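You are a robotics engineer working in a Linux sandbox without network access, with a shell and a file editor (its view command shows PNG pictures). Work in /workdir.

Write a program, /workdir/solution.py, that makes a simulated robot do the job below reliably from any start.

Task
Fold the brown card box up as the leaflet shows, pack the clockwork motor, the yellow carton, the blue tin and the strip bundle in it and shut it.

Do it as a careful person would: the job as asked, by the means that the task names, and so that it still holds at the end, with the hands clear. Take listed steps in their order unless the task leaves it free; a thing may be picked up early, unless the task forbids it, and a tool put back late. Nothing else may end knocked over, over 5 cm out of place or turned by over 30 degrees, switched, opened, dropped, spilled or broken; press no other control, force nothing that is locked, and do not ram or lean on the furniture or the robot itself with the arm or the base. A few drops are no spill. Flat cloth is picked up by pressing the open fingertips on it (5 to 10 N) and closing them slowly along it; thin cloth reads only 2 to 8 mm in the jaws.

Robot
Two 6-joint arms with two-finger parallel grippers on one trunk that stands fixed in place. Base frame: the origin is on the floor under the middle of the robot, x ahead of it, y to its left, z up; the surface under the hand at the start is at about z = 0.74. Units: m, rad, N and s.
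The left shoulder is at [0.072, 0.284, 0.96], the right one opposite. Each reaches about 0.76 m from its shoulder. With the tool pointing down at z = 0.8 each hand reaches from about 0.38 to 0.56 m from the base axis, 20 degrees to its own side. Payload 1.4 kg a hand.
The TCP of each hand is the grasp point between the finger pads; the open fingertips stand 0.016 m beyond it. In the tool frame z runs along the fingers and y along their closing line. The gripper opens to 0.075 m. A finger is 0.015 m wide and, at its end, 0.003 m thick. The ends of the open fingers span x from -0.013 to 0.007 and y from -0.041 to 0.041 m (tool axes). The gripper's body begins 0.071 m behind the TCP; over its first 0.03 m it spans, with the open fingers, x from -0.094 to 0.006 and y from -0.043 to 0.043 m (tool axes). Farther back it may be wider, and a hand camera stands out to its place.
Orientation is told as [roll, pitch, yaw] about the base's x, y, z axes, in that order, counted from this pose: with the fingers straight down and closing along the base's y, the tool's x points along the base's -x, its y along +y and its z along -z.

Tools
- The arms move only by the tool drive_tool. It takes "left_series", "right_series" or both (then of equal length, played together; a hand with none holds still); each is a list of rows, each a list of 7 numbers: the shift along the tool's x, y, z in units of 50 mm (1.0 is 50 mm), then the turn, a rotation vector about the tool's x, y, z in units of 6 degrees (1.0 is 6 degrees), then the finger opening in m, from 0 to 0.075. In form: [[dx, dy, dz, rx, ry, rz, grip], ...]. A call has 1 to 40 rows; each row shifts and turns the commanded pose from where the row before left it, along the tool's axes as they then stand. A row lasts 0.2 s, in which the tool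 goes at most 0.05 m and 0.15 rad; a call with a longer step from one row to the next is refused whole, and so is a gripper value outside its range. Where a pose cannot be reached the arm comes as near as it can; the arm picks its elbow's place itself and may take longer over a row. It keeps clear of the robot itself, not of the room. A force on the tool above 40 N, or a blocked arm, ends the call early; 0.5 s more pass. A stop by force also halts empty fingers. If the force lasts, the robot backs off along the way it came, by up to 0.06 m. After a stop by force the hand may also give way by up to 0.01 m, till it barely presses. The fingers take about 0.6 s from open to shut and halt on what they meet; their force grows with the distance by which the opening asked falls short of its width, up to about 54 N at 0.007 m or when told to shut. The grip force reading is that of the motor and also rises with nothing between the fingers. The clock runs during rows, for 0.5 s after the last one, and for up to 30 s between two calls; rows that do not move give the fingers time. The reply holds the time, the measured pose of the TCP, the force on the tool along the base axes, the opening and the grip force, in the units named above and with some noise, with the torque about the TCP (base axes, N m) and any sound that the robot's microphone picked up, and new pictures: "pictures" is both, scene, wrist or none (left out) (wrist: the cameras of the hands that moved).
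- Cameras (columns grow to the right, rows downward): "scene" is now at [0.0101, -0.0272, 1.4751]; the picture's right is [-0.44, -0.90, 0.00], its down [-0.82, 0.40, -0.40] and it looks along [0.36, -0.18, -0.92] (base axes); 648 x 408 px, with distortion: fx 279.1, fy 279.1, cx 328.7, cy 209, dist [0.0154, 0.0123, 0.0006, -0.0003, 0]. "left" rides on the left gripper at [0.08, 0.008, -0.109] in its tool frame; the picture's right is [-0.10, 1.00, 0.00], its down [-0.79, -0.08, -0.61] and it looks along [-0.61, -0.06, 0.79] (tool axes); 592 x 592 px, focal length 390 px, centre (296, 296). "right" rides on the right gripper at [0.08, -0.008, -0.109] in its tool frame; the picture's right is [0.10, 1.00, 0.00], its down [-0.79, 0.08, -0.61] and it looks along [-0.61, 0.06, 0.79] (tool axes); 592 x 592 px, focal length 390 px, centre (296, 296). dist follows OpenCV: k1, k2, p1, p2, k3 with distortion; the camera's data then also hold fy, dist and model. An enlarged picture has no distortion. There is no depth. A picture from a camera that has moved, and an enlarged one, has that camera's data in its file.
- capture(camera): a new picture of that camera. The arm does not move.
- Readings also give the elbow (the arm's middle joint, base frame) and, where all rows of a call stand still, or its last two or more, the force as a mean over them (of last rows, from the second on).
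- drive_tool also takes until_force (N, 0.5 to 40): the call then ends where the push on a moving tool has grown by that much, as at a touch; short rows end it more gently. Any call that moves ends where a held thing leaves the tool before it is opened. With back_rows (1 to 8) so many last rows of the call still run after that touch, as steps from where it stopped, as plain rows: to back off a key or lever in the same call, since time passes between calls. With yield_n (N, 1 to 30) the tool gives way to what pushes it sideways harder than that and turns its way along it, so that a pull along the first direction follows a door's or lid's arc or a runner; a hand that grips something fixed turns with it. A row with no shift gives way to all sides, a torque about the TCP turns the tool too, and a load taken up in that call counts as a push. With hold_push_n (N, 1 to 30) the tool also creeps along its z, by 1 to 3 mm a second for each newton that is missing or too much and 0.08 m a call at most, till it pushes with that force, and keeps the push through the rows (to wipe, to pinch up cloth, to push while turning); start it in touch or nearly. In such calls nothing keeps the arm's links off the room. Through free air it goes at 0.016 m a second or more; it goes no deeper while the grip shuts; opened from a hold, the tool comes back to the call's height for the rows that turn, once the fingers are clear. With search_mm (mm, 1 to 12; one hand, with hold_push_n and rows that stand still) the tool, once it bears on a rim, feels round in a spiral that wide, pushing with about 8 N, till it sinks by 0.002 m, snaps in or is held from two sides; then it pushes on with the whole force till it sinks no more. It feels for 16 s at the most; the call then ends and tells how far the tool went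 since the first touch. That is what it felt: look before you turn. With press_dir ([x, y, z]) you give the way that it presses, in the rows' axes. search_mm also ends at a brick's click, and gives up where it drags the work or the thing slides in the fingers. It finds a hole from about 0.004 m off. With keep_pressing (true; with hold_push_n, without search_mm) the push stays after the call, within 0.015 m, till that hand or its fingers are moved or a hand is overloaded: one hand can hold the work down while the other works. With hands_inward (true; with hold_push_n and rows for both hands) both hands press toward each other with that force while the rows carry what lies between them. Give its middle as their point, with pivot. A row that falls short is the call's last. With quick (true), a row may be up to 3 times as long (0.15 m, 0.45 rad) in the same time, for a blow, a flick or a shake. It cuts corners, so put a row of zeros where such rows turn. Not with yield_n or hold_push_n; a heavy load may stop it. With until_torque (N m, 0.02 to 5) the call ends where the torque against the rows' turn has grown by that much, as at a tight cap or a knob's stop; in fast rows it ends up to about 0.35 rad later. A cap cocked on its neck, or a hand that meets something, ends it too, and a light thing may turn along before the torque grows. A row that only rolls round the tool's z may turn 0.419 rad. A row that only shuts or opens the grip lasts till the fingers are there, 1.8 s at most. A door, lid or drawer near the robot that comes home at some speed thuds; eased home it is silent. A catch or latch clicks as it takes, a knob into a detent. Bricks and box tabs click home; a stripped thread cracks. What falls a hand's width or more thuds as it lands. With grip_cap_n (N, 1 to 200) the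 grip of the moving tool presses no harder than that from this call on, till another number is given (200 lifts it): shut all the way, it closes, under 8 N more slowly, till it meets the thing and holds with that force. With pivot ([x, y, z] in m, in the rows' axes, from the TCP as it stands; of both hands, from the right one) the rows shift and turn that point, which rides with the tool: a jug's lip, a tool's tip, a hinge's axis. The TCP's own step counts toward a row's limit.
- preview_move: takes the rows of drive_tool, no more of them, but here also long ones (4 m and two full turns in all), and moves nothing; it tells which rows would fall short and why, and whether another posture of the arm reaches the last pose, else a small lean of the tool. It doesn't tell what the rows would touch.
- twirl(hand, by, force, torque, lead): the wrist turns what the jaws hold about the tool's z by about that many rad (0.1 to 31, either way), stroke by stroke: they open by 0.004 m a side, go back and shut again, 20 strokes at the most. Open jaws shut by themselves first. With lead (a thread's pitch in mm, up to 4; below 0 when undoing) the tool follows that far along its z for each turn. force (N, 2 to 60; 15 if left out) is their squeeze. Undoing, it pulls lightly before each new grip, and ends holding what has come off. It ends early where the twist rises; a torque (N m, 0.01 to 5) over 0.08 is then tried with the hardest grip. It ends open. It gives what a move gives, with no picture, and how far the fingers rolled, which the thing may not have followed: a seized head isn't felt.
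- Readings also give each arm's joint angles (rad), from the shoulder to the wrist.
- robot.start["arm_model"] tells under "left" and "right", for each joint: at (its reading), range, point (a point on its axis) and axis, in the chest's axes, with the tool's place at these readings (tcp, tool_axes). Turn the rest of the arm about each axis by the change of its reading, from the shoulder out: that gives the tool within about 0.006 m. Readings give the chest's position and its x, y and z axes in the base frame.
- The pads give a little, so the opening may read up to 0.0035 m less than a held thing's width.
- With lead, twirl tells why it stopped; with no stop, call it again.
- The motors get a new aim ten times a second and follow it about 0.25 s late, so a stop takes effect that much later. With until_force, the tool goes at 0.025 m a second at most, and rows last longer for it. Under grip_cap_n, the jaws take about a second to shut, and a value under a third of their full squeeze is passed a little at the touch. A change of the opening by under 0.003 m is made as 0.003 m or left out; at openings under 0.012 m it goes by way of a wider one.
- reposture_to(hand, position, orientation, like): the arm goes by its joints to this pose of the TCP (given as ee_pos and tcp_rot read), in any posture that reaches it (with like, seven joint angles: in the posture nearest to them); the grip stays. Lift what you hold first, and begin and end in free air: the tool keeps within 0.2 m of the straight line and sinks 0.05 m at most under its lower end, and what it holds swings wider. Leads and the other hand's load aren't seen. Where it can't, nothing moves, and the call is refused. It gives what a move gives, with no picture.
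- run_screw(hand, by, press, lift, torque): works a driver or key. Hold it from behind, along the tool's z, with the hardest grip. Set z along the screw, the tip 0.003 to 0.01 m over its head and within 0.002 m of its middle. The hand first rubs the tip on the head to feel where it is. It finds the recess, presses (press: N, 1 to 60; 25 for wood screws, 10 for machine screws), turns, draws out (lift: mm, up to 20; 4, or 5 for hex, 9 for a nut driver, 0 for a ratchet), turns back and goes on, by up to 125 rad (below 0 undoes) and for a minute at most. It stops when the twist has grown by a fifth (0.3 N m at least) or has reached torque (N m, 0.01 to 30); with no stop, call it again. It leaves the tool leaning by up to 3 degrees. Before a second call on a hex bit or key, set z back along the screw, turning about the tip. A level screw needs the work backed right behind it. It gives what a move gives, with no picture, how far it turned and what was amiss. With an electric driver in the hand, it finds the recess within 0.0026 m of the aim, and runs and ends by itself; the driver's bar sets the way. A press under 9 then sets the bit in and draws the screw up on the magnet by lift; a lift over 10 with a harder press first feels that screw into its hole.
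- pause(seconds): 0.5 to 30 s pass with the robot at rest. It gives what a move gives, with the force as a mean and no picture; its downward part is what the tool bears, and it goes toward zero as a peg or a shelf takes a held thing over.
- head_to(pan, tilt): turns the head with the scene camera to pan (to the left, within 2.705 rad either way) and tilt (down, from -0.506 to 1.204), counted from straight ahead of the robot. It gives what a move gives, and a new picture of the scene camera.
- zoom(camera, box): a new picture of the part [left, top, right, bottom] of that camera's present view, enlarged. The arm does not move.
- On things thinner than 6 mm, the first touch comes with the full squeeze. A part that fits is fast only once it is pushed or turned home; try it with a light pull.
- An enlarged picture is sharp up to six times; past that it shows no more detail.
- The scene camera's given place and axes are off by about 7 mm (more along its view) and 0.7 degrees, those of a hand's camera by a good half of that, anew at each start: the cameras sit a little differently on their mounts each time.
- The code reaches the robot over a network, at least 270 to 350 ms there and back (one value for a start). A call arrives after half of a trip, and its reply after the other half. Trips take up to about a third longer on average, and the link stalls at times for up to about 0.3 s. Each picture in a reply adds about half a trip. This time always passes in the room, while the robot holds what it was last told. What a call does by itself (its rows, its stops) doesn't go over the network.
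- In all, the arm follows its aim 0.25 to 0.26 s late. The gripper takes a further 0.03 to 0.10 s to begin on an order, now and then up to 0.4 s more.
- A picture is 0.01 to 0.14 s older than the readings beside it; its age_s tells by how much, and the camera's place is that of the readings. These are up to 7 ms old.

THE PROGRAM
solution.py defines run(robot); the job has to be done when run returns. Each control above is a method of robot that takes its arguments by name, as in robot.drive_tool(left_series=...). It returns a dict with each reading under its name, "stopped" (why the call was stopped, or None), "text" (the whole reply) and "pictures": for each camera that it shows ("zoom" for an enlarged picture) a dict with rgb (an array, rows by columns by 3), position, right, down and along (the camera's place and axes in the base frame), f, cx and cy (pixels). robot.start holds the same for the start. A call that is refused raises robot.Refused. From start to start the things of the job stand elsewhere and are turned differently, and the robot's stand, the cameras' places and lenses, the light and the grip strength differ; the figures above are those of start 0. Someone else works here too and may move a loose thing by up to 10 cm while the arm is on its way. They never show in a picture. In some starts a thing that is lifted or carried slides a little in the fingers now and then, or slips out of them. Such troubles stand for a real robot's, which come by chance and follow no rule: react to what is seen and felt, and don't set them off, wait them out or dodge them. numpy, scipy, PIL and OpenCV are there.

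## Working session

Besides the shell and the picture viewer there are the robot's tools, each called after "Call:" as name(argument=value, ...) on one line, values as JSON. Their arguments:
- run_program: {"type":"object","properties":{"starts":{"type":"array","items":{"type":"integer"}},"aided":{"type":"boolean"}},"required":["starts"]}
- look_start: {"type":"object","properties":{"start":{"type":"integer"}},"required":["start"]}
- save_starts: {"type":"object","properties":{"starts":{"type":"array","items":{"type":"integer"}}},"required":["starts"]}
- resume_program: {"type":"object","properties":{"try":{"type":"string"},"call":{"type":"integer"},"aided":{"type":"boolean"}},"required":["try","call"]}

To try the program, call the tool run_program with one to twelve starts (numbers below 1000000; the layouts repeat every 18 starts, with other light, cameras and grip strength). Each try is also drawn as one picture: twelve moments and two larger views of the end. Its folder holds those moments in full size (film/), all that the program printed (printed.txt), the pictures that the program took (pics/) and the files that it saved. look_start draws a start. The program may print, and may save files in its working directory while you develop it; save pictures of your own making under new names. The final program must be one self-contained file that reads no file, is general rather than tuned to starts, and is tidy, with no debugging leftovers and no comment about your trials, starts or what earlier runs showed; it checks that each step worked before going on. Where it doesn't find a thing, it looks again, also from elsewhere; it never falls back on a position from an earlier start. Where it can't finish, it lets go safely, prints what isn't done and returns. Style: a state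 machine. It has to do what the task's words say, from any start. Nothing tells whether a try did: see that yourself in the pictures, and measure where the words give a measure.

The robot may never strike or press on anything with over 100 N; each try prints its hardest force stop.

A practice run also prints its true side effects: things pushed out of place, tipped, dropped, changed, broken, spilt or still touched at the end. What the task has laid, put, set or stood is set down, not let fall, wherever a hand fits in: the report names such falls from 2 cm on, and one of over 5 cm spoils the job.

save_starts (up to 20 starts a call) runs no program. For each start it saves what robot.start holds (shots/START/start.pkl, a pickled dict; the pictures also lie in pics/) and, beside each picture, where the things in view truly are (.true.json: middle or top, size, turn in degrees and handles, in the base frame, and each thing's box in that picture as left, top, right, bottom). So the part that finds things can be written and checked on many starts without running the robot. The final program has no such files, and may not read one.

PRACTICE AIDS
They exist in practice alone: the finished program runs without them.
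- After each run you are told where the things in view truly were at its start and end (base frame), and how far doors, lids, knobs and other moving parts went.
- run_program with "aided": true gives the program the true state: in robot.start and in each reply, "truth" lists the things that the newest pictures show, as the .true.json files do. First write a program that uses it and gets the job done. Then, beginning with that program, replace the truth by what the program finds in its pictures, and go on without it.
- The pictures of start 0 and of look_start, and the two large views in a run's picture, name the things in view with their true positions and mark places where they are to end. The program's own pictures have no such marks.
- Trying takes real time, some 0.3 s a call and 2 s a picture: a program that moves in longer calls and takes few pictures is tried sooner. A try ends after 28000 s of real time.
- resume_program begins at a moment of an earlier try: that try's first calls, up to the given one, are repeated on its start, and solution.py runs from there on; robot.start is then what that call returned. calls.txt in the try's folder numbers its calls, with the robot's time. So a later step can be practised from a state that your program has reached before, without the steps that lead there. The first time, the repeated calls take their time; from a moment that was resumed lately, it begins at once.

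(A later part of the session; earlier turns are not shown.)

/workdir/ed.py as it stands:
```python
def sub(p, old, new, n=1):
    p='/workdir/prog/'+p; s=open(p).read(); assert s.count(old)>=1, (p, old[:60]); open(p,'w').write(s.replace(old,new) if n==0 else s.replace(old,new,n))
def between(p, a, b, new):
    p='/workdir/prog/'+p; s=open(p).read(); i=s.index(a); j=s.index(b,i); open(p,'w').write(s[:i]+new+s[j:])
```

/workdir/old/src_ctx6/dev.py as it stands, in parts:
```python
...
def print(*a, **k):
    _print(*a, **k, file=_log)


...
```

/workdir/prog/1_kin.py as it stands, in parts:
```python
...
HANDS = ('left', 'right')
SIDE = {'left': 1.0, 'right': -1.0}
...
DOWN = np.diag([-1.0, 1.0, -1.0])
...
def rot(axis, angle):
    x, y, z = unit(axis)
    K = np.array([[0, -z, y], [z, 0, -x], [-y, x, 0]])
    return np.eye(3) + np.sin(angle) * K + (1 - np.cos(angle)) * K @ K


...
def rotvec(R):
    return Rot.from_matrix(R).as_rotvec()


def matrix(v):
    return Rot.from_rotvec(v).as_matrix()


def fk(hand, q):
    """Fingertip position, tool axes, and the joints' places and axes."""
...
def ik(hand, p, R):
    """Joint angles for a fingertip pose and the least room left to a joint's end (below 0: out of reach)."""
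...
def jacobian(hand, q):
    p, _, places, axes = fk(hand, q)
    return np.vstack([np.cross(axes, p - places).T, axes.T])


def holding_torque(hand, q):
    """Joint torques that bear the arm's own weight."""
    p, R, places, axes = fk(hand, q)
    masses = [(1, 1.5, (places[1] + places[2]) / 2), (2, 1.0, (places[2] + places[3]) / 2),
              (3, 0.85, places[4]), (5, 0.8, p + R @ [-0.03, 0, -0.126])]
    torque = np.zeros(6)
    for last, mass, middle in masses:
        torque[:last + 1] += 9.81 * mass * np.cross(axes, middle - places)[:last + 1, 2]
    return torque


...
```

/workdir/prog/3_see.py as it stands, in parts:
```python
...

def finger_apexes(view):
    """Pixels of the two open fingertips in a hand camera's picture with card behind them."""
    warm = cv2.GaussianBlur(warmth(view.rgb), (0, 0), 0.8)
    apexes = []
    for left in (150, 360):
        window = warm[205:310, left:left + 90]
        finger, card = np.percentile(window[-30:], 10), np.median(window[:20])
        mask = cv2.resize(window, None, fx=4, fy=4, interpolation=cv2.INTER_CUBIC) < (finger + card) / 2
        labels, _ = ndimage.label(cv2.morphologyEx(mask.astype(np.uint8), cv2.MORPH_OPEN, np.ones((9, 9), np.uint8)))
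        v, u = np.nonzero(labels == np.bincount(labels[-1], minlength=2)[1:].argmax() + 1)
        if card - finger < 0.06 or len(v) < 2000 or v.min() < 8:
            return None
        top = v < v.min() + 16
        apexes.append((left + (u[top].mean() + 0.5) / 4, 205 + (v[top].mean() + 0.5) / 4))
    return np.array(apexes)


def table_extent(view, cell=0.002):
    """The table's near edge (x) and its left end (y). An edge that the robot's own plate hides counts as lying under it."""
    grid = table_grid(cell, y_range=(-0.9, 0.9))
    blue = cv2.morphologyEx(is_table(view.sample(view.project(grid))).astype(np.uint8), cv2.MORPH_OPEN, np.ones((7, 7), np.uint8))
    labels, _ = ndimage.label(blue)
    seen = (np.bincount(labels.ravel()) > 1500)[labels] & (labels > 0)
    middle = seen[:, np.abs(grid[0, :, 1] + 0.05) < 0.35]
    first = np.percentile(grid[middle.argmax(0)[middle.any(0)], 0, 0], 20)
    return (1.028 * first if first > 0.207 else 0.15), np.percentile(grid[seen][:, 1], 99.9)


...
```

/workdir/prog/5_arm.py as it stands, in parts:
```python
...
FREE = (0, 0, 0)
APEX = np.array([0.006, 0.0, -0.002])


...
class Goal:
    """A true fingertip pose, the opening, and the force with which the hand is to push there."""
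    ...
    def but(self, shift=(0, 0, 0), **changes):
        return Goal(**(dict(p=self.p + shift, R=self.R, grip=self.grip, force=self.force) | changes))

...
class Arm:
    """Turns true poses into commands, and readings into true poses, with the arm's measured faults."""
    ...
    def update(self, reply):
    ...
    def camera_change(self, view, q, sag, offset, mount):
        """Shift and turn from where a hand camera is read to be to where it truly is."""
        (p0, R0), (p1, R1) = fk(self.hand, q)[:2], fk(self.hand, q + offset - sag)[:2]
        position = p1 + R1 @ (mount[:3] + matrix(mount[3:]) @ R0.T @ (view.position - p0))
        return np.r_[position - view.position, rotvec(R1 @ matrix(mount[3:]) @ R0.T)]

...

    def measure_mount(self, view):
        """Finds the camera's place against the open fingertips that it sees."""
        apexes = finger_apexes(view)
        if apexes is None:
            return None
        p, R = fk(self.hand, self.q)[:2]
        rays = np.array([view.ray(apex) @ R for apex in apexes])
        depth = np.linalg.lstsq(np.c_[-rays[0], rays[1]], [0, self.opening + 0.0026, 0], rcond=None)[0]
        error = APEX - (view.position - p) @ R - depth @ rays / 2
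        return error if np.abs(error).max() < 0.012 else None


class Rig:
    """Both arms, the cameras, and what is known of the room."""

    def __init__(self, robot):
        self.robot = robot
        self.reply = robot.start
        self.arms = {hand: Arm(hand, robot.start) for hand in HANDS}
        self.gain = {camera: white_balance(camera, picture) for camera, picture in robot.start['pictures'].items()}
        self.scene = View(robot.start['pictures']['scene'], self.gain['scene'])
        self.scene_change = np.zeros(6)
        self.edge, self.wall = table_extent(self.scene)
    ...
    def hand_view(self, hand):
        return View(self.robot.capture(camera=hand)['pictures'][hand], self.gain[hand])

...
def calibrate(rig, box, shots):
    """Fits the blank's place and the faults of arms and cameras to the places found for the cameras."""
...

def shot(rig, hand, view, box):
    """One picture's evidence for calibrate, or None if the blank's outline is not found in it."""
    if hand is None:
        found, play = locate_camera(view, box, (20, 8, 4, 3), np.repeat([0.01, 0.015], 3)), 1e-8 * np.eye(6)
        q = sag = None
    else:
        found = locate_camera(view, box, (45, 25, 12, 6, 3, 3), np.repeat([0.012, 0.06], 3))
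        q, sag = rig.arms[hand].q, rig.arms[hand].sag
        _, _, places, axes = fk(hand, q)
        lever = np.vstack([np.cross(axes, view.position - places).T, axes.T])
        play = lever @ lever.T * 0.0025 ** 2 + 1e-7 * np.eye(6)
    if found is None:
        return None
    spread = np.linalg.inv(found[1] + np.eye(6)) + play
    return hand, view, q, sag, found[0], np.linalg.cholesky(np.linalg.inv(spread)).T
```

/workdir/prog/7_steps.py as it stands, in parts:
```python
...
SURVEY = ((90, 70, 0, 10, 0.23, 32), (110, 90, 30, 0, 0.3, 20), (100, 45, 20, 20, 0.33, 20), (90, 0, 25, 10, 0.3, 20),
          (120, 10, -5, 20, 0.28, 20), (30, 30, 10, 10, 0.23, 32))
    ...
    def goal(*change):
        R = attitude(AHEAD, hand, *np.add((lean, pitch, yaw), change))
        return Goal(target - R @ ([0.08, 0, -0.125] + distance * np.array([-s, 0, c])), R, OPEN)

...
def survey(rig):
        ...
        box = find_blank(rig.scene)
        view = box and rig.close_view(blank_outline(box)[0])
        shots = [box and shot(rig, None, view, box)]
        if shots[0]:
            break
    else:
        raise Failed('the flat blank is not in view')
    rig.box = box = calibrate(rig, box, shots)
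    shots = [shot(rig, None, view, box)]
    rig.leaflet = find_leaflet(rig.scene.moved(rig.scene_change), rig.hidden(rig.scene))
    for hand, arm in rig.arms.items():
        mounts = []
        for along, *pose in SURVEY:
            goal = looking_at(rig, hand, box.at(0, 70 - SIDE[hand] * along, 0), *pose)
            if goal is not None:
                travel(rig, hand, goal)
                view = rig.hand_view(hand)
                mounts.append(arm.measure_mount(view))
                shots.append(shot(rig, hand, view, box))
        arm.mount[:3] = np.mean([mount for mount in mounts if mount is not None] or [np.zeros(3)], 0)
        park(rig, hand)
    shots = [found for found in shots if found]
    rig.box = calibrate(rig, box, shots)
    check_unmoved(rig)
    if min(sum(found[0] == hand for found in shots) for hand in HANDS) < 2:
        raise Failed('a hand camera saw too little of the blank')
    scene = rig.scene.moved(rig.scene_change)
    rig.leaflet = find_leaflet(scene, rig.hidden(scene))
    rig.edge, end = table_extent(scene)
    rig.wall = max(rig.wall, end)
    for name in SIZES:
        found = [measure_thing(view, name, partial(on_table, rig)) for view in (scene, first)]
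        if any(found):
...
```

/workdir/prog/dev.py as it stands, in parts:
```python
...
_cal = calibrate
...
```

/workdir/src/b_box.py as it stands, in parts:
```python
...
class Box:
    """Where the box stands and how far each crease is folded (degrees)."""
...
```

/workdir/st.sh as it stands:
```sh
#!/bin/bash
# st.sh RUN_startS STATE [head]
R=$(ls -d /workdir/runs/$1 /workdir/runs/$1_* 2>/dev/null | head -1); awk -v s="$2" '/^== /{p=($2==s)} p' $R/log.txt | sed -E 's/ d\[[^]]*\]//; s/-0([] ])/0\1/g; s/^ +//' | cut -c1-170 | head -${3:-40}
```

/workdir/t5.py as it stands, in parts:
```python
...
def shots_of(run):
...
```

```bash
cd /workdir && cat prog/dev.py; cat t7.py
```

```text
# ================================================================ dev hooks
import pickle, time, zlib, base64, sys, traceback, os
_log = open('log.txt', 'w', buffering=1)
np.set_printoptions(precision=1, suppress=True, linewidth=200)
def log(*a): print(*a, file=_log)
NAMES = {'left side': 'far', 'right side': 'near', 'left front ear': 'far front ear', 'right front ear': 'near front ear', 'front wall': 'front', 'wall top': 'top', 'inner wall': 'inner',
         'left back ear': 'far back ear', 'right back ear': 'near back ear', 'back wall': 'back', 'lid': 'lid', 'left lid wing': 'far wing', 'right lid wing': 'near wing', 'lid flap': 'flap'}
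SHORT = {'far': 'FS', 'near': 'NS', 'far front ear': 'FFE', 'near front ear': 'NFE', 'front': 'FW', 'top': 'WT', 'inner': 'IW', 'far back ear': 'FBE', 'near back ear': 'NBE', 'back': 'BW', 'lid': 'LID', 'far wing': 'FWG', 'near wing': 'NWG', 'flap': 'FL'}
f0 = lambda v: ' '.join('%.0f' % x for x in v)
class Counted:
    def __init__(s, robot, n=0): s._r, s.n, s.start, s.Refused = robot, n, robot.start, robot.Refused; s.truth = robot.start.get('truth', []); s.t = 0
    def __getattr__(s, name):
        def f(**k):
            s.n += 1; r = getattr(s._r, name)(**k)
            s.truth = r.get('truth', s.truth); s.t = r.get('t', s.t)
            return r
        return f
def truth(rig):
    T = {t['name']: t for t in rig.robot.truth}
    if 'brown card box' not in T: return None
    b = T['brown card box']; pose = np.array([*b['centre'][:2], b['yaw'] % 360])
    B = Box(*pose); g = getattr(rig, 'gauge', None)
    if g is not None:
        a, c = g; B = Box(*(c[:2] + turn(Z, c[2] - a[2])[:2, :2] @ (pose[:2] - a[:2])), pose[2] + c[2] - a[2])
    B.seen = {v: T['brown card box ' + k]['now'] for k, v in NAMES.items() if 'brown card box ' + k in T}; B.tilt = b['tilt']; B.raw = pose
    return B
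def tline(rig, only=None):
    T = truth(rig)
    if T is None or rig.box is None: return ''
    last = rig.__dict__.setdefault('last', {}); out = []
    for k in SHORT:
        if k in T.seen and (abs(T.seen[k] - last.get(k, 0)) > 1.5 if only is None else k in only): out.append('%s%.0f' % (SHORT[k], T.seen[k])); last[k] = T.seen[k]
    return '| %s %.0f%s %s' % (f0(rig.box.local(T.origin)[:2]), (T.pose[2] - rig.box.pose[2] + 180) % 360 - 180, '/%.0f' % T.tilt if T.tilt else '', ' '.join(out))
_move = Rig.move
def move(self, tracks, *a, **k):
    who = sys._getframe(1).f_code.co_name
    try: _move(self, tracks, *a, **k)
    finally:
        B = self.box or AHEAD; out = []
        for h in tracks:
            A = self.arms[h]
            out.append('%s[%s]e[%s]F[%s]%s' % (h[0], f0(B.local(A.p)), f0((A.p - A.goal.p) @ B.R * 1000), f0(A.force @ B.R), 'o%.1f' % (A.opening * 1000) if A.opening > 0.0005 else ''))
        for h in ():
            A = self.arms[h]
            if 0:
                J = jacobian(h, A.q); F = np.array(self.reply[h + '_ft_force']); M = np.array(self.reply[h + '_wrist_torque']) - np.cross(TIP * A.R[:, 2], F)
                qc = A.q - J.T @ np.r_[F, M] / STIFFNESS
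                out.append('d[%s]' % f0((fk(h, qc)[0] - A.command[0]) @ B.R * 1000))
        log('    ~' if who == 'travel' else '    .', self.robot.n, *out, tline(self))
        for A in self.arms.values():
            if np.linalg.norm(A.force + self.reply.get(A.hand + '_ft_force', -A.force)) > 14: log('  !ODD', A.hand, A.force, self.reply[A.hand + '_ft_force'])
        for line in self.reply['text'].split('\n'):
            if line.strip() and not line.startswith(('t:', 'left_', 'right_', 'chest', 'head pan', 'left joints allow', 'right joints allow', 'stops so far', 'truth')): log('  #', line[:170])
Rig.move = move
_settle = Rig.settle
def settle(self, hand):
    A = self.arms[hand]; e0 = A.p - A.goal.p; _settle(self, hand); e = (A.p - A.goal.p) * 1000
    log('  !sync' if np.abs(np.r_[e, e0 * 1000]).max() > 7 else '    s', hand[0], f0(e0 * 1000), '->', f0(e))
Rig.settle = settle
_drive = Rig.drive
def drive(self, rows, options):
    stop = _drive(self, rows, options)
    if stop and 'left the tool' in stop: log('    stop', list(rows), stop[:60])
    return stop
Rig.drive = drive
_choose = choose
_room = room; WHY = None
def room(rig, hand, goals, other=None, avoid=NOTHING, handled=NOTHING, load=0.0):
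    v = _room(rig, hand, goals, other, avoid, handled, load)
    if WHY is not None:
        arm = rig.arms[hand]
        for k, g in enumerate(goals):
            told, (lies, play) = arm.joints_for(g), ik(hand, g.p, g.R); lim = np.minimum(told - Q_LOW, Q_HIGH - told); T, L = capsules(hand, told, g.grip), capsules(hand, lies, g.grip)
            (b, r), (w, z) = beads(L[2:-4]), beads(L[2:], 9)
            d = {'J%d' % (lim.argmin() + 1): .15 * lim.min(), 'play': .15 * play, 'bend': .15 * (told[2] - FORE_BEND - .15), 'body': min(body_clearance(T), body_clearance(L)), 'low': (b[:, 2] - r).min() - TABLE - .005,
                 'wall': rig.wall + .02 - (b[:, 1] + r).max(), 'leaf': (leaflet_distance(rig, w) - z).min(), 'avoid': (cKDTree(avoid).query(w, distance_upper_bound=.09)[0] - z).min(), 'arm': 1 if other is None else clearance(np.vstack([T, L]), other) - .01}
            n = min(d, key=d.get); WHY.append((d[n], '%s%s@%d' % (hand[0], n, k)))
    return v
def choose(room_of, *ranges, **k):
    global WHY
    t = time.process_time(); r = _choose(room_of, *ranges, **k); WHY = []; m = room_of(*r); who = sys._getframe(1).f_code.co_name + (':' + min(WHY)[1] if WHY and m < 0.004 else ''); WHY = None
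    if m < 0.004 or who not in ('travel', 'looking_at'): log('  ' + ('!' if m < 0.002 else ' ') + 'choose', who, r, '%.0f' % (m * 1000), '%.1fs' % (time.process_time() - t))
    return r
_look = look
def look(rig, *groups):
    t = time.process_time(); a = _look(rig, *groups); names = [n for g in groups for n in g]
    log('  look', rig.robot.n, np.round(rig.box.pose * [1000, 1000, 1]), ' '.join('%s%.0f' % (SHORT[n], a[n]) for n in names), 'm%.0f' % (100 * MIS[0]), tline(rig, names))
    return a
MIS = [0]; _misfit = Sight.misfit
def misfit(self, box): MIS[0] = _misfit(self, box); return MIS[0]
Sight.misfit = misfit
_cu = check_unmoved
def check_unmoved(rig):
    try: _cu(rig)
    finally:
        if MIS[0] > 0.05: log('  !unmoved m%.0f' % (100 * MIS[0]))
_cal = calibrate
def calibrate(rig, box, shots):
    B = _cal(rig, box, shots); rig.gauge = None; T = truth(rig)
    if T: rig.gauge = (T.raw, B.pose)
    if len(shots) > 1: log('  cal', ''.join((s[0] or 'h')[0] for s in shots), T and (B.pose - T.raw) * [1000, 1000, 1], [(np.degrees(a.offset).round(1), (a.mount[:3] * 1000).round(1)) for a in rig.arms.values()])
    return B
_td = Rig.touch_down
def touch_down(self, hand, goal):
    _td(self, hand, goal); log('    bias', hand, round(self.arms[hand].bias[2] * 1000, 1))
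Rig.touch_down = touch_down
_pp = plan_packing
def plan_packing(rig, hand, name, thing):
    t = time.process_time(); hold, place = _pp(rig, hand, name, thing)
    av = np.vstack([raised_card(rig.box), thing_points({o: p for o, p in rig.things.items() if o != name})])
    m = [room(rig, hand, [g, above(g, .08)], avoid=av) * 1000 for g in (widened(grasp_of(name, thing, *hold)), grasp_of(name, place, *hold, CARD))]
    T = {t['name']: t for t in rig.robot.truth}.get(name)
    log('  ' + ('!' if min(m) < 2 else ' ') + 'pack', hand, np.round(thing.pose * [1000, 1000, 1]), T and (T['centre'], T['yaw']), hold, f0(rig.box.local(place.origin)[:2]), round(place.pose[2] - rig.box.pose[2]), 'room', f0(m), '%.1fs' % (time.process_time() - t))
    return hold, place
def plain(v):
    if isinstance(v, Box): return ('Box', v.pose, v.angles)
    if isinstance(v, dict): return {k: plain(x) for k, x in v.items()}
    return v
def unplain(v):
    if isinstance(v, tuple) and len(v) == 3 and isinstance(v[0], str) and v[0] == 'Box': return Box(*v[1], v[2])
    if isinstance(v, dict): return {k: unplain(x) for k, x in v.items()}
    return v
def save(rig, name):
    d = plain({k: v for k, v in rig.__dict__.items() if k not in ('robot', 'reply', 'arms', 'scene')})
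    arms = {h: dict(a.__dict__, goal=a.goal.__dict__) for h, a in rig.arms.items()}
    open('state_%02d.txt' % list(STATES).index(name), 'w').write(base64.b64encode(zlib.compress(pickle.dumps((rig.robot.n, name, d, dict(rig.scene.__dict__, rgb=None), arms)))).decode())
def load(robot, text):
    n, name, d, sc, arms = pickle.loads(zlib.decompress(base64.b64decode(text)))
    rig = object.__new__(Rig); rig.misfit = 0; rig.__dict__.update(unplain(d), robot=Counted(robot, n), reply=robot.start, arms={}, scene=object.__new__(View)); rig.scene.__dict__.update(sc)
    for h, a in arms.items():
        rig.arms[h] = object.__new__(Arm); rig.arms[h].__dict__.update(a, goal=Goal(**a['goal']))
    return rig, name
class Stop(Exception): pass
SEEN = set()
def hooked(i, name, st):
    def reached(rig, tries):
        if name not in SEEN:
            SEEN.add(name); save(rig, name); log('== %d %s call %d t%.0f' % (i, name, rig.robot.n, rig.robot.t))
            if i == 1: log('  room: edge %.3f wall %.2f leaflet' % (rig.edge, rig.wall), rig.leaflet.pose.round(3).tolist(), {k.split()[1]: np.round(v.pose * [1000, 1000, 1]).tolist() for k, v in rig.things.items()})
            if i >= UNTIL: raise Stop()
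        return st.reached(rig, tries)
    def act(rig):
        try: st.act(rig)
        except Exception as e: log('  !FAIL', name, str(e)[:200]); raise
    return State(reached, act, st.then)
STATES.update({n: hooked(i, n, s) for i, (n, s) in enumerate(STATES.items())})
def run(robot):
    try: work(*(load(robot, STATE) if STATE else (Rig(Counted(robot)), 'survey'))); log('== end')
    except Stop: pass
    except Exception: log('  !EXC', *[l for l in traceback.format_exc().split('\n') if l.strip(' ^~')][-7:])
from t5 import *
runs = [r for r in sorted(os.listdir('runs')) if r[:3] in ('073', '077')]
L = []
for run in runs:
    rig, true, out = shots_of(run)
    for hand in HANDS:
        arm = rig.arms[hand]; S = [s for s, m in out if s[0] == hand]; M = np.array([m for s, m in out if s[0] == hand and m is not None])
        mt = np.median(M, 0); bad = len(M) == 2 and np.ptp(M, axis=0).max() > 0.003
        def misfit(x):   # offsets 6, mount rot 3, mount shift 3, base 3, flex 4, truth error 3
            parts = []
            for _, view, q, sag, found, weight in S:
                ch = arm.camera_change(view, q, sag * (1 + np.r_[0, x[15:19], x[18]]), x[:6], np.r_[mt + x[9:12], x[6:9]])
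                spin = rot(Z, x[21]); pos = true.origin + spin.T @ (view.position + ch[:3] + x[12:15] - true.origin - [x[19], x[20], 0])
                parts.append(weight @ np.r_[pos - view.position - found[:3], rotvec(spin.T @ matrix(ch[3:]) @ matrix(found[3:]).T)])
            return np.concatenate(parts)
        sp = np.r_[[.01] * 3, [.04] * 3, [.006] * 3, [.0015] * 3, [.02] * 3, [1e-4] * 4, 3e-4, 3e-4, .005]
        x0 = least_squares(lambda x: np.r_[misfit(x), x / sp], np.zeros(22), x_scale=sp, max_nfev=5).x
        r0 = misfit(x0); J = np.array([(misfit(x0 + 1e-5 * e) - r0) / 1e-5 for e in np.eye(22)]).T
        if (r0 ** 2).sum() / 2 < 40 and not bad: L.append((run, hand, r0 - J @ x0, J))
        else: print('skip', run, hand, bad, np.sqrt((r0.reshape(-1, 6) ** 2).mean(1)).round(1))
pickle.dump(L, open('cache/lin.pkl', 'wb'))
```

```bash
cd /workdir && cp -r prog prog_077 && cat ed.py && cat > /tmp/e.py <<'EOF'
from ed import *
sub('1_kin.py', '''def holding_torque(hand, q):''', '''LEVERS = {hand: jacobian(hand, ik(hand, np.array([0.45, 0.24 * SIDE[hand], 0.75]), DOWN)[0])[:3] for hand in HANDS}


def base_shift(hand, offset):
    """How far an arm stands from its place: it is set up so that its joints' offsets cancel on the table before it."""
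    return (0.0043, 0, 0.0057) - LEVERS[hand] @ offset


def holding_torque(hand, q):''')
sub('5_arm.py', '''        position = p1 + R1 @ (mount[:3]''', '''        position = p1 + base_shift(self.hand, offset) + R1 @ (mount[:3]''')
between('5_arm.py', 'def calibrate(rig, box, shots):', 'def shot(rig, hand, view, box):', '''def calibrate(rig, box, shots, mounts=()):
    """Fits the blank's place and the faults of arms and cameras to the places found for the cameras."""
    spread = np.r_[1, 1, 9, np.repeat([0.005, 0.008], 3), np.tile(np.repeat([0.008, 0.04, 0.004, 0.006], 3), 2)]

    def faults(x, hand):
        own = x[9 + 12 * HANDS.index(hand):]
        return own[:6] - 0.01 * np.eye(6)[1], own[6:12]

    def misfit(x):
        centre, spin = box.origin + [x[0], x[1], 0], rot(Z, x[2])
        parts = [x / spread] + [(faults(x, hand)[1][:3] - shift) / 0.0008 for hand, shift in mounts]
        for hand, view, q, sag, found, weight in shots:
            change = x[3:9] if hand is None else rig.arms[hand].camera_change(view, q, sag, *faults(x, hand))
            position = box.origin + spin.T @ (view.position + change[:3] - centre)
            parts.append(weight @ np.r_[position - view.position - found[:3], rotvec(spin.T @ matrix(change[3:]) @ matrix(found[3:]).T)])
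        return np.concatenate(parts)

    x = np.zeros(33)
    for loss in ('linear', 'soft_l1', 'cauchy'):
        x = least_squares(misfit, x, loss=loss, f_scale=2.0, x_scale=0.005, max_nfev=12).x
    rig.scene_change = x[3:9]
    for hand, arm in rig.arms.items():
        arm.offset, arm.mount = faults(x, hand)
        arm.bias = -base_shift(hand, arm.offset)
        arm.goal = Goal(*fk(hand, ik(hand, *arm.command)[0] + arm.offset - arm.sag)[:2], arm.goal.grip).but(shift=-arm.bias)
        arm.update(rig.reply)
    return Box(*(box.pose + (x[0], x[1], np.degrees(x[2]))))


''')
sub('6_plan.py', 'XXXX', 'XXXX') if 0 else None
sub('7_steps.py', '''    shots = [shot(rig, None, view, box)]
    rig.leaflet''', '''    shots, mounts = [shot(rig, None, view, box)], []
    rig.leaflet''')
sub('7_steps.py', '''        mounts = []
''', '')
sub('7_steps.py', '''mounts.append(arm.measure_mount(view))''', '''mounts.append((hand, arm.measure_mount(view)))''')
sub('7_steps.py', '''        arm.mount[:3] = np.mean([mount for mount in mounts if mount is not None] or [np.zeros(3)], 0)
''', '')
sub('7_steps.py', '''    rig.box = calibrate(rig, box, shots)
''', '''    rig.box = calibrate(rig, box, shots, [found for found in mounts if found[1] is not None])
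''')
sub('dev.py', '''def calibrate(rig, box, shots):
    B = _cal(rig, box, shots)''', '''def calibrate(rig, box, shots, mounts=()):
    B = _cal(rig, box, shots, mounts)''')
EOF
python3 /tmp/e.py 2>&1 || PYTHONPATH=. python3 /tmp/e.py; grep -n "def calibrate" -A3 prog/5_arm.py | head; grep -n "def shot" prog/5_arm.py
cat > t9.py <<'EOF'
from t5 import *
import time
runs = [r for r in sorted(os.listdir('runs')) if r[:3] in ('073', '077')]
Arm.update = lambda s, r: None
for run in runs:
    rig, true, out = shots_of(run); rig.reply = None
    t = time.process_time()
    M = [(s[0], m) for s, m in out if m is not None]
    B = calibrate(rig, true, [s for s, m in out], M)
    print(run[:3], run[9:], int(run[9:]) % 18, ((B.pose - true.pose) * [1000, 1000, 1]).round(1), *[(np.degrees(a.offset).round(1).tolist(), (a.mount[:3] * 1000).round(1).tolist(), sum(h == a.hand for h, m in M)) for a in rig.arms.values()], '%.1fs' % (time.process_time() - t))
EOF
python3 t9.py
```

```text
def sub(p, old, new, n=1):
    p='/workdir/prog/'+p; s=open(p).read(); assert s.count(old)>=1, (p, old[:60]); open(p,'w').write(s.replace(old,new) if n==0 else s.replace(old,new,n))
def between(p, a, b, new):
    p='/workdir/prog/'+p; s=open(p).read(); i=s.index(a); j=s.index(b,i); open(p,'w').write(s[:i]+new+s[j:])
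231:def calibrate(rig, box, shots, mounts=()):
232-    """Fits the blank's place and the faults of arms and cameras to the places found for the cameras."""
233-    spread = np.r_[1, 1, 9, np.repeat([0.005, 0.008], 3), np.tile(np.repeat([0.008, 0.04, 0.004, 0.006], 3), 2)]
234-
260:def shot(rig, hand, view, box):
073 18 0 [-0.7  1.2 -0.2] ([0.1, -0.8, 0.4, -1.3, -0.5, 3.2], [2.8, 4.5, -4.3], 3) ([0.4, -0.8, -0.1, 2.4, 1.2, -0.5], [5.6, -1.4, -5.3], 3) 2.7s
073 20 2 [ 0.7 -0.6 -0.1] ([0.8, -0.8, 0.1, 2.1, 2.9, 1.4], [-7.5, -1.2, 6.7], 3) ([-0.1, -0.8, -0.0, 1.5, 0.3, -1.8], [2.0, -1.3, 3.4], 2) 2.1s
073 21 3 [-1.7 -1.4 -0.2] ([-0.3, -0.8, -0.1, 0.3, -1.9, 0.1], [0.7, -0.7, 2.0], 3) ([-0.8, -0.8, -0.0, -3.8, -0.0, 0.1], [-4.7, 0.6, 7.4], 2) 2.1s
073 22 4 [-0.4 -0.   0.3] ([-0.2, -0.6, -0.2, -1.4, 0.1, -1.7], [-4.5, 0.0, 1.3], 2) ([-0.1, -0.7, -0.0, -1.3, -0.8, -0.5], [1.5, 5.2, -0.3], 4) 2.4s
073 24 6 [-0.9 -0.3  0.4] ([0.2, -0.8, 0.2, -1.8, 1.2, -2.4], [2.4, 3.5, -0.1], 3) ([-0.5, -0.7, -0.2, 1.2, -1.1, 1.5], [-3.4, 1.5, -1.6], 2) 2.0s
073 25 7 [-1.1 -0.3 -0.5] ([0.1, -0.6, -0.2, -0.8, 0.8, -2.6], [-0.7, 1.2, 2.5], 3) ([-0.2, -1.0, -0.2, 0.6, -0.6, -2.8], [-3.7, 1.5, 2.2], 2) 2.2s
073 26 8 [ 0.4  0.1 -0.2] ([0.6, -0.6, 0.2, 2.4, 1.2, 1.4], [4.6, -0.3, 2.7], 4) ([0.1, -0.7, 0.2, 1.0, -0.8, -0.3], [-1.8, 3.2, -0.3], 3) 2.4s
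073 27 9 [ 0.4 -2.  -0.1] ([0.8, -0.6, 0.2, 3.6, -0.1, -1.0], [-6.0, -6.6, 2.6], 4) ([0.5, -0.8, 0.1, -0.7, 1.0, -2.5], [-0.5, -5.0, 0.6], 3) 2.1s
073 28 10 [0.7 0.2 0.3] ([0.2, -0.4, 0.2, 1.9, 0.5, 0.0], [8.3, 2.2, -1.6], 2) ([0.6, -0.8, 0.1, 1.0, 0.6, -5.1], [-0.7, 1.4, 7.3], 3) 2.6s
073 31 13 [-0.7  0.7  0.5] ([0.6, -0.6, -0.0, -3.3, 2.8, 1.9], [4.7, 1.6, -2.2], 2) ([0.2, -0.9, 0.6, 1.0, -0.5, 0.8], [-0.1, 1.7, -3.3], 3) 2.6s
073 33 15 [-0.1 -0.2  0.1] ([0.0, -0.4, -0.4, 0.0, -0.2, -2.3], [0.9, 2.7, 0.7], 2) ([0.1, -1.3, 0.3, 2.8, 0.5, 1.3], [-1.7, -1.8, 0.3], 3) 2.2s
073 34 16 [-0.8  1.2  0.6] ([0.1, -0.7, -0.0, -2.2, 0.1, 0.2], [-1.9, 2.5, 3.6], 5) ([0.3, -0.8, 0.2, 1.4, 0.1, 1.3], [-1.3, 0.9, 3.1], 3) 2.0s
077 19 1 [-1.   0.3  0.4] ([0.1, -0.7, -0.4, -0.2, -0.2, 0.1], [-1.0, 0.8, -1.0], 3) ([-0.5, -1.0, -0.3, -2.3, 0.2, -3.6], [-2.0, -0.4, -4.3], 2) 2.3s
077 29 11 [-0.4 -0.9  0.1] ([-0.1, -0.1, -0.1, -1.8, -0.1, -0.8], [1.2, -2.4, 1.8], 2) ([-0.7, -0.7, -0.3, -4.0, -0.5, 4.5], [2.9, -6.9, -1.3], 2) 3.1s
077 30 12 [-0.3 -0.6  0.4] ([0.3, -0.8, -0.1, 0.3, 0.8, 1.4], [-2.5, -0.2, 2.3], 4) ([0.0, -0.9, 0.1, -0.4, -1.0, 0.7], [0.8, -1.6, -1.4], 2) 3.3s
077 32 14 [ 0.   0.6 -0.4] ([0.5, -0.8, -0.2, 0.1, 1.9, -1.3], [3.6, -3.4, -3.2], 1) ([0.1, -0.9, 0.1, 0.2, -0.2, 3.0], [6.7, -1.4, 3.2], 3) 3.3s
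077 35 17 [-0.6  0.2  0.4] ([0.2, -0.6, -0.0, -1.3, 0.5, 2.6], [1.9, 2.9, -4.4], 3) ([0.2, -0.9, -0.0, 0.1, 1.1, -0.7], [-2.1, -6.0, 10.9], 2) 3.3s
077 36 0 [-0.5  1.7 -0.3] ([0.2, -0.7, 0.4, -1.2, -0.4, 2.9], [-0.1, -0.8, -0.5], 4) ([0.4, -0.9, -0.1, 2.4, 1.1, -0.2], [-6.0, -2.3, 4.1], 4) 3.1s
077 39 3 [-1.2 -1.6 -0. ] ([-0.4, -0.7, -0.1, 0.1, -1.8, 0.4], [-9.4, 0.6, 4.5], 3) ([-0.4, -0.8, -0.0, -3.9, -0.0, 0.2], [2.3, 0.0, -2.3], 2) 3.1s
077 41 5 [-0.1 -0.7 -0.4] ([0.1, -0.3, -0.2, -1.9, 0.0, -5.1], [2.7, 2.5, -4.6], 2) ([-0.5, -0.7, 0.1, -1.3, -2.5, 0.5], [2.5, 3.0, -7.4], 3) 3.8s
077 44 8 [ 0.6 -0.4 -0.2] ([0.6, -0.6, 0.2, 2.3, 1.1, 1.7], [3.7, 4.2, 2.9], 3) ([0.1, -0.8, 0.3, 1.0, -0.6, 0.3], [1.8, -1.6, -4.2], 2) 3.4s
077 45 9 [ 1.1 -1.2 -0.3] ([0.5, -0.5, 0.1, 3.7, -0.2, -0.8], [-6.9, -0.9, 5.3], 2) ([0.1, -0.8, 0.2, -0.9, 1.0, -2.5], [2.6, -2.5, -5.0], 3) 3.1s
077 49 13 [-1.3  0.7  0.6] ([0.6, -0.6, -0.1, -3.3, 2.7, 2.3], [-2.6, -0.1, -2.4], 3) ([0.3, -1.0, 0.5, 1.3, -0.6, 0.2], [-2.2, 4.3, -1.5], 4) 3.0s
077 52 16 [-1.   0.8  0.5] ([0.1, -0.7, -0.1, -2.3, 0.1, -0.2], [0.7, 0.2, 0.5], 4) ([0.3, -0.9, 0.1, 1.6, 0.1, 1.4], [0.4, 4.1, 8.5], 3) 2.6s
```

```bash
cd /workdir && cat > t9.py <<'EOF'
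from t5 import *
import time
runs = [r for r in sorted(os.listdir('runs')) if r[:3] in ('073', '077')]
Arm.update = lambda s, r: None
D = []
for run in runs:
    rig, true, out = shots_of(run); rig.reply = None
    M = [(s[0], m) for s, m in out if m is not None]
    B = calibrate(rig, true, [s for s, m in out], [])
    alone = {h: a.mount[:3] * 1000 for h, a in rig.arms.items()}
    B = calibrate(rig, true, [s for s, m in out], M)
    for h, a in rig.arms.items():
        D.append(alone[h] - a.mount[:3] * 1000)
        dev = [None if m is None else ((m - a.mount[:3]) * 1000).round(0).astype(int).tolist() for s, m in out if s[0] == h]
        if np.abs([d for d in dev if d]).max() >= 2 or np.abs(D[-1]).max() > 3: print(run[9:], h[0], (a.mount[:3] * 1000).round(1), 'alone', D[-1].round(1), dev)
D = np.array(D); print(D.mean(0), D.std(0))
EOF
python3 t9.py
```

```text
18 r [ 5.6 -1.4 -5.3] alone [-0.4 -1.4  1. ] [[0, 1, 0], None, None, None, [-9, 13, 13], [0, 1, -1]]
21 l [ 0.7 -0.7  2. ] alone [ 0.1  0.1 -0.9] [[1, 0, 0], None, None, None, [-1, 0, 3], [0, 0, 0]]
22 r [ 1.5  5.2 -0.3] alone [ 0.8 -0.7  0. ] [[-1, 1, 2], None, None, [0, 0, 0], [-10, 4, 11], [0, 0, 0]]
25 l [-0.7  1.2  2.5] alone [-0.2  0.6 -0.4] [[0, 0, 1], None, None, [6, -3, -9], None, [-1, 0, 2]]
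26 l [ 4.6 -0.3  2.7] alone [-0.4  1.9  0.3] [[0, 0, 1], [6, -2, -2], None, [7, -2, 0], None, [-1, 0, 1]]
26 r [-1.8  3.2 -0.3] alone [-0.2 -1.6  0.2] [[0, 1, 0], None, None, None, [-8, 5, 12], [0, 1, 0]]
27 l [-6.  -6.6  2.6] alone [ 1.5  0.6 -1.1] [[0, 0, 0], [0, 0, 1], [-4, -2, 6], None, None, [0, 0, 0]]
28 l [ 8.3  2.2 -1.6] alone [ 1.1  0.5 -1.5] [[-1, -1, 2], None, None, None, None, [0, -1, 2]]
31 r [-0.1  1.7 -3.3] alone [-0.1 -1.3  0.5] [[0, 1, -1], None, None, None, [-8, 6, 14], [0, 1, 0]]
34 l [-1.9  2.5  3.6] alone [0.2 1.7 0. ] [[0, 0, 0], [-3, 0, 0], None, [0, 0, 0], [0, 0, 0], [0, 0, 0]]
34 r [-1.3  0.9  3.1] alone [ 0.1 -1.   0.8] [[0, 0, -1], None, None, None, [-2, 2, 3], [0, 0, 0]]
29 r [ 2.9 -6.9 -1.3] alone [-0.1 -0.3  0.4] [None, None, None, [-8, -2, 13], None, [0, 1, -1]]
30 l [-2.5 -0.2  2.3] alone [-0.2  0.8  0.1] [[0, 0, 0], [-4, -3, 8], None, [2, -1, -3], None, [0, 0, 0]]
32 l [ 3.6 -3.4 -3.2] alone [-0.   0.3 -0.5] [None, None, None, None, None, [0, -1, 2]]
35 l [ 1.9  2.9 -4.4] alone [0.1 0.7 0.4] [[1, 0, 0], None, None, [-1, -1, -6], None, [0, 0, 0]]
36 l [-0.1 -0.8 -0.5] alone [0.9 1.5 0.8] [[0, 0, -2], None, None, [-1, 0, -1], [-1, -1, 1], [0, 0, -1]]
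36 r [-6.  -2.3  4.1] alone [ 0.  -1.7  0.1] [[0, 0, -1], [0, 0, 0], None, None, [-2, 2, 3], [0, 0, 0]]
41 r [ 2.5  3.  -7.4] alone [-0.6 -1.2  0.2] [[1, 0, 0], None, None, None, [-11, 7, 18], [0, 1, 0]]
44 l [3.7 4.2 2.9] alone [ 0.1  0.7 -0.3] [[0, -1, 0], None, None, [-6, 0, 4], None, [0, -1, 0]]
44 r [ 1.8 -1.6 -4.2] alone [-0.1 -1.3  0.5] [[0, 2, 0], None, None, None, None, [0, 2, 0]]
49 r [-2.2  4.3 -1.5] alone [-0.1 -1.5  0.4] [[0, 0, -1], None, [-5, 2, 4], None, [0, 0, 0], [0, 0, 0]]
52 l [0.7 0.2 0.5] alone [ 0.1  0.9 -0.5] [[0, 0, 0], [-2, 0, 0], None, [0, 0, 0], [0, 0, 0], None]
52 r [0.4 4.1 8.5] alone [-0.1 -1.2  0.5] [[0, 1, -1], None, None, None, [-1, 5, 1], [0, 1, 0]]
[ 0.089 -0.254 -0.076] [0.541 1.    0.616]
```

```bash
cd /workdir && cat > /tmp/e.py <<'EOF'
from ed import *
between('3_see.py', 'def finger_apexes(view):', 'def table_extent(', '')
between('5_arm.py', '\n    def measure_mount(self, view):', '\n\nclass Rig:', '')
sub('5_arm.py', 'APEX = np.array([0.006, 0.0, -0.002])\n', '')
sub('5_arm.py', 'def calibrate(rig, box, shots, mounts=()):', 'def calibrate(rig, box, shots):')
sub('5_arm.py', ' + [(faults(x, hand)[1][:3] - shift) / 0.0008 for hand, shift in mounts]', '')
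sub('7_steps.py', 'shots, mounts = [shot(rig, None, view, box)], []', 'shots = [shot(rig, None, view, box)]')
sub('7_steps.py', '''                view = rig.hand_view(hand)
                mounts.append((hand, arm.measure_mount(view)))
                shots.append(shot(rig, hand, view, box))
''', '''                shots.append(shot(rig, hand, rig.hand_view(hand), box))
''')
sub('7_steps.py', '''    for hand, arm in rig.arms.items():
        for along, *pose in SURVEY:''', '''    for hand in HANDS:
        for along, *pose in SURVEY:''')
sub('7_steps.py', ', [found for found in mounts if found[1] is not None])', ')')
sub('7_steps.py', 'for hand in HANDS) < 2:', 'for hand in HANDS) < 3:')
sub('dev.py', '''def calibrate(rig, box, shots, mounts=()):
    B = _cal(rig, box, shots, mounts)''', '''def calibrate(rig, box, shots):
    B = _cal(rig, box, shots)''')
EOF
PYTHONPATH=. python3 /tmp/e.py; sed -n '/def true_view/,/class Rig/p' prog/5_arm.py; grep -h "  cal " runs/07[37]*/log.txt | cut -c1-20 | sort | uniq -c; ./st.sh 077_start44 4; ./st.sh 077_start44 9 45
```

```text
    def true_view(self, view):
        return view.moved(self.camera_change(view, self.q, self.sag, self.offset, self.mount))


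class Rig:
     24   cal hllllllrrrrrr 
== 4 fold the near front ear call 140 t339
look 141 [374. -59. 181.] NS98 NFE-11 m0 | 1 2 0 NFE-11
choose arrange [35, 15, 90] 18 0.1s
choose arrange [-15, 45, 30, 0, 90] 38 0.0s
~ 142 r[-16 40 98]e[-1 0 3]F[0 0 -1] | 1 2 0 
. 143 r[-17 39 22]e[-2 -2 1]F[0 0 0] | 1 2 0 
. 145 r[-10 42 4]e[5 2 -2]F[0 0 -17] | 1 2 0 
~ 146 l[104 -119 91]e[0 -1 0]F[0 0 -1]o45.5 | 1 2 0 
. 147 l[108 -120 25]e[3 -2 2]F[-1 3 -6]o45.5 | 1 2 0 
. 148 l[47 -118 22]e[-16 0 8]F[-3 3 -4]o45.5 | 1 2 0 NS87 NFE39
. 149 l[22 -109 21]e[-9 -3 2]F[-1 1 -1]o45.5 | 1 2 0 NS89 NFE66
. 150 l[69 -120 81]e[1 0 -4]F[1 -2 4]o45.5 | 1 2 0 NS85 NFE32
. 151 l[100 -127 12]e[0 3 -1]F[2 -3 5] | 1 2 0 
. 152 l[40 -65 9]e[-3 -17 3]F[-2 9 -10] | 1 2 0 NS92 NFE132
. 153 l[47 -103 81]e[1 -1 -5]F[1 -2 3] | 1 2 0 NS84 NFE76
~ 154 l[39 -411 288]e[2 1 -2]F[0 0 1] | 1 2 0 
s l -2 -1 -2 -> -1 -2 -1
. 156 r[-16 42 94]e[-1 2 -2]F[0 0 1] | 1 2 0 
~ 157 r[49 382 289]e[-2 2 -1]F[0 0 1] | 1 2 0 
s r 2 -2 -1 -> 1 1 -1
look 159 [375. -59. 181.] NS98 NFE72 m0 | 2 1 0 NFE76
== 9 fold the inner wall call 226 t556
look 227 [375. -57. 181.] FW47 WT10 IW0 m0 | 1 1 0 FW44 WT12 IW2
choose arrange [15] 53 0.0s
choose arrange [-15, 45, 40, 0, 90] 23 0.1s
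~ 228 r[-15 43 97]e[0 2 0]F[0 -1 -1] | 1 1 0 
. 229 r[-16 41 25]e[-1 0 3]F[0 -1 -2] | 1 1 0 
. 231 r[-11 48 4]e[4 6 -2]F[-1 -1 -18] | 1 1 0 
~ 232 l[-6 -208 120]e[-1 -2 0]F[0 0 0]o61.1 | 1 1 0 
. 233 l[-7 -197 67]e[-3 -1 2]F[0 1 -1]o61.1 | 1 1 0 
. 234 l[-4 -146 83]e[0 2 2]F[0 1 0]o61.1 | 1 1 0 NS77 NFE82 FW64 WT14
. 235 l[-4 -109 91]e[1 5 2]F[0 1 0]o61.1 | 1 1 0 NFE88 FW86 WT16
. 236 l[-4 -87 86]e[1 1 4]F[-1 2 -3]o61.1 | 1 1 0 FFE101 NFE96 FW91 WT30 IW11
. 237 l[-5 -74 74]e[0 0 5]F[-1 1 -5]o61.1 | 1 1 0 NS80 FFE107 NFE100 WT45 IW24
. 238 l[-5 -71 65]e[-1 1 10]F[-1 0 -8]o61.1 | 1 1 0 FFE106 WT47 IW37
. 239 l[-6 -72 58]e[-1 1 15]F[-2 -1 -11]o61.1 | 1 1 0 NS83 FFE108 WT39 IW61
. 240 l[-7 -76 42]e[-2 -1 11]F[-1 -2 -9]o54.5 | 1 1 0 FFE92 NFE90 FW89 WT40 IW90
. 241 l[-3 -63 7]e[2 13 -9]F[0 -2 -3]o39.9 | 1 1 0 NS85 FFE90 WT38 IW104
. 242 l[-3 -67 5]e[2 9 -2]F[0 -1 -9]o29.4 | 1 0 0 WT41 IW114
stop ['left'] stopped in row 5 (left hand): the held thing left the tool; 
. 244 l[-4 -72 5]e[1 5 -1]F[0 0 -6]o20.8 | -1 1 0 NS87 WT44 IW122
stop ['left'] stopped in row 4 (left hand): the held thing left the tool; 
. 246 l[-5 -77 6]e[0 1 0]F[0 0 -2]o13.2 | -1 1 0 FS88 WT54
. 247 l[-4 -78 6]e[1 -2 0]F[0 0 0]o8.3 | -1 1 0 FW90 WT56
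. 248 l[-6 -70 16]e[-1 22 -1]F[0 -3 2]o40.6 | -1 1 0 FW88 WT40 IW108
. 249 l[-6 -91 10]e[-1 2 -6]F[1 -18 3]o41.6 r[-12 48 4]e[3 7 -3]F[0 10 -15] | -1 0 0 FW90 WT58 IW121
. 250 l[-5 -91 8]e[0 1 -8]F[1 -18 -12]o41.6 r[-12 48 4]e[3 7 -3]F[0 10 -15] | -1 -1 0 
. 251 l[-5 -82 99]e[0 0 -5]F[0 0 2]o40.6 r[-13 47 4]e[2 6 -2]F[0 -1 -18] | -1 -1 0 FS86 NS85 NFE83 FW52 WT33 IW72
~ 252 l[36 -412 288]e[-3 -2 -2]F[1 0 1]o40.6 | -1 -1 0 
s l 3 2 -2 -> 2 1 -0
. 254 r[-12 45 89]e[3 4 -7]F[0 0 2] | -1 -1 0 
~ 255 r[52 377 295]e[1 -5 5]F[-1 0 -3] | -1 -1 0 
s r -2 5 5 -> -1 1 1
look 257 [378. -55. 181.] FW53 WT81 IW30 m0 | 2 1 0 FW52 WT33 IW72
choose arrange [15] 56 0.0s
choose arrange [-15, 45, 40, 0, 90] 23 0.1s
~ 258 r[-16 44 99]e[-1 3 3]F[0 -1 -2] | 2 1 0 
. 259 r[-18 42 22]e[-3 1 1]F[0 0 0] | 2 1 0 
. 261 r[-13 46 5]e[2 4 -1]F[0 -1 -18] | 2 1 0 
~ 262 l[-4 -104 111]e[1 1 0]F[0 0 0]o58.1 | 2 1 0 
. 263 l[-5 -103 73]e[0 2 2]F[0 0 -1]o58.1 | 2 1 0 
. 264 l[-4 -83 57]e[1 -10 13]F[-1 0 -11]o61.1 | 2 1 0 FS91 NS91 FFE99 NFE99 FW68 WT35 IW85
. 265 l[-6 -80 56]e[-1 -5 25]F[-3 0 -15]o53.8 | 2 1 0 WT31 IW89
. 266 l[-4 -77 56]e[1 -1 41]F[-5 4 -25]o41.9 | 2 1 0 NFE89 FW72 WT24 IW97
. 267 l[-3 -80 52]e[2 -4 46]F[-6 5 -30]o32.7 | 2 1 0 NS90 FW74 WT15 IW105
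. 268 l[-3 -80 54]e[1 -4 49]F[-6 5 -28]o28.1 | 2 1 0 FW76 WT13 IW107
```

```bash
cd /workdir && ./st.sh 073_start26 9 30 | cut -c1-110; for r in runs/07[37]*; do echo -n "$(basename $r | cut -c10-) "; awk '/^== 9 /{f=1} /^== 10 /{f=0} f' $r/log.txt | grep -E '^ +\. [0-9]+ l' | head -16 | grep -oE '(WT|IW)[0-9]+' | tr '\n' ' ' | sed 's/WT/T/g; s/IW/i/g'; echo; done
```

```text
== 9 fold the inner wall call 231 t550
look 232 [367. -60. 182.] FW40 WT26 IW0 m0 | 1 1 0 FW40 WT24 IW1
choose arrange [15] 45 0.0s
choose arrange [-15, 45, 40, 0, 90] 23 0.0s
~ 233 r[-18 42 98]e[-3 1 2]F[0 -1 -1] | 1 1 0 
. 234 r[-17 40 23]e[-2 -1 2]F[0 0 0] | 1 1 0 
. 236 r[-9 44 3]e[6 3 -4]F[0 0 -16] | 1 1 0 
~ 237 l[-4 -202 122]e[0 0 2]F[0 1 -1]o61.1 | 1 1 0 
. 238 l[-7 -192 69]e[-2 1 3]F[0 1 -1]o61.1 | 1 1 0 
. 239 l[-6 -146 84]e[-1 2 3]F[0 1 -1]o60.8 | 1 1 0 FW57 WT26
. 240 l[-6 -110 91]e[-1 5 3]F[0 1 0]o60.8 | 1 1 0 FW77 WT30
. 241 l[-6 -81 86]e[-1 7 4]F[0 1 -2]o60.8 | 1 1 0 NFE92 FW90 WT38 IW6
. 242 l[-7 -69 74]e[-2 5 5]F[0 0 -4]o61.1 | 1 1 0 FFE93 NFE94 WT58 IW11
. 243 l[-7 -68 57]e[-2 4 2]F[0 -1 -4]o61.1 | 1 1 0 FS88 NS88 FW88 WT84
. 244 l[-7 -72 45]e[-2 1 2]F[0 -2 -5]o61.1 | 1 1 0 FS90 NS90 FFE90 NFE90 WT97 IW21
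. 245 l[-6 -78 33]e[-2 -2 1]F[0 -3 -6]o54.7 | 1 1 0 IW47
. 246 l[-3 -70 6]e[2 6 -9]F[0 -2 -3]o40.3 | 1 1 0 IW62
. 247 l[-2 -64 6]e[2 12 -1]F[-1 -1 -9]o28.5 | 1 1 0 
. 248 l[-2 -66 6]e[3 10 0]F[-1 -1 -6]o22.4 | 1 1 0 WT85 IW80
stop ['left'] stopped in row 4 (left hand): the held thing left the tool; 
. 250 l[-2 -71 6]e[3 7 0]F[-1 -1 -2]o13.8 | 1 2 0 FS88 NS88 WT70 IW104
. 251 l[-2 -74 6]e[3 2 1]F[-1 0 0]o8.6 | 1 2 0 FW90 IW110
. 252 l[-8 -87 17]e[-4 4 0]F[0 0 0]o39.7 | 1 2 0 
. 253 l[-8 -89 15]e[-3 4 -1]F[0 -17 1]o41.3 r[-9 48 2]e[6 6 -4]F[0 10 -17] | 0 -2 0 WT73 IW107
. 254 l[-6 -87 7]e[-2 6 -9]F[1 -18 -12]o41.0 r[-9 48 2]e[6 7 -4]F[0 11 -17] | 0 -2 0 WT80 IW101
. 255 l[-3 -84 100]e[1 -2 -4]F[0 0 1]o39.7 r[-10 48 2]e[5 7 -4]F[0 -1 -17] | 0 -2 0 
~ 256 l[22 -413 292]e[1 0 2]F[0 0 -1]o39.7 | 0 -2 0 
s l -1 0 2 -> 0 0 1
. 258 r[-11 47 86]e[4 6 -11]F[0 0 3] | 0 -2 0 
~ 259 r[53 373 292]e[1 -5 2]F[-1 0 -1] | 0 -2 0 
18 T16 T18 i4 T32 i12 T57 i14 T78 T98 i22 i45 i59 T87 i77 T78 i101 T81 
20 T11 T27 i13 T57 T79 T98 i18 i40 i58 i61 T84 i82 T79 i100 T81 
21 T24 T28 T38 i6 T56 i12 T80 T98 i18 i40 i58 i62 T72 i102 i110 T70 T72 T79 i102 
22 T31 T34 i5 T43 i8 T63 i14 T84 T97 i22 i44 i58 i61 T86 i79 T74 i97 T71 i109 T76 i103 T79 T81 i100 
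24 T23 T26 T36 i7 T53 i14 T59 i28 T88 i37 T97 i47 i61 i64 T84 i83 T70 i105 i109 T72 T80 i100 
25 T17 T31 i10 T56 i13 T74 i15 T97 i22 i46 i58 i61 T84 i82 T70 i105 i109 T73 i106 
26 T26 T30 T38 i6 T58 i11 T84 T97 i21 i47 i62 T85 i80 T70 i104 i110 T73 i107 T80 i101 
27 T10 T20 i12 T48 i14 T78 T97 i26 i52 i64 T78 i91 i100 T81 i98 
28 T18 T33 i10 T56 i12 T81 T97 i19 i42 i57 i62 T85 i80 T73 i99 T71 i110 T73 i107 T80 i100 
31 
33 T29 T33 i3 T42 i6 T62 i12 T82 T97 i21 i47 i57 i64 T81 i86 T70 i107 i110 T73 i108 T80 i100 
34 T24 T27 T38 i7 T57 i14 T78 T97 i21 i43 i56 T86 i74 T80 i88 T70 i105 i111 i109 T72 T79 i101 
19 T24 T36 i7 T58 i13 T78 T97 i20 i45 i58 i62 T71 i103 T73 i107 T76 i102 T79 i100 
29 T18 T32 i9 T56 i13 T79 T97 i23 i48 i61 T88 i71 T83 i83 T70 i109 T72 T74 i105 T76 T81 i99 
30 T24 T38 i8 T59 i12 T78 i15 T97 i19 i45 i58 i61 T87 i77 T79 i100 T81 
32 T29 T38 i6 T57 i12 T79 T97 i19 i41 i58 i61 T84 i82 T70 i105 i109 T75 i104 T77 T80 i100 
35 T20 T35 i10 T59 i13 T78 T98 i18 i43 i56 i61 T84 i82 T70 i109 T72 T80 i100 
36 T32 T35 i6 T41 i8 T58 i14 T77 i17 T89 i25 T82 i54 T96 i60 i61 T87 i78 T72 i102 T70 i110 T78 i101 
39 T26 T30 i4 T37 i7 T56 i13 T79 T97 i19 i42 i57 i61 T86 i79 T78 i92 T72 i108 T78 i101 T80 
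41 T22 T26 i3 T33 i6 T54 i12 T76 T93 i19 T96 i41 i59 T88 i72 T84 i82 T70 i106 T72 i109 T74 i105 T78 i101 
44 T14 T16 T30 i11 T45 i24 T47 i37 T39 i61 T40 i90 T38 i104 T41 i114 T44 i122 T54 T56 T40 i108 T58 i121 
45 T26 T29 T38 i6 T57 i12 T83 T97 i22 i46 i59 i61 T84 i81 T74 i98 i105 T78 i101 T80 
49 T23 T36 i8 T59 i12 T80 T97 i22 i48 i59 i64 T80 i88 T71 i104 i110 T76 i103 
52 T16 T31 i10 T58 i13 T80 T97 i22 i45 i57 i63 T90 i73 T75 i96 T73 i107 T79 i100 
```

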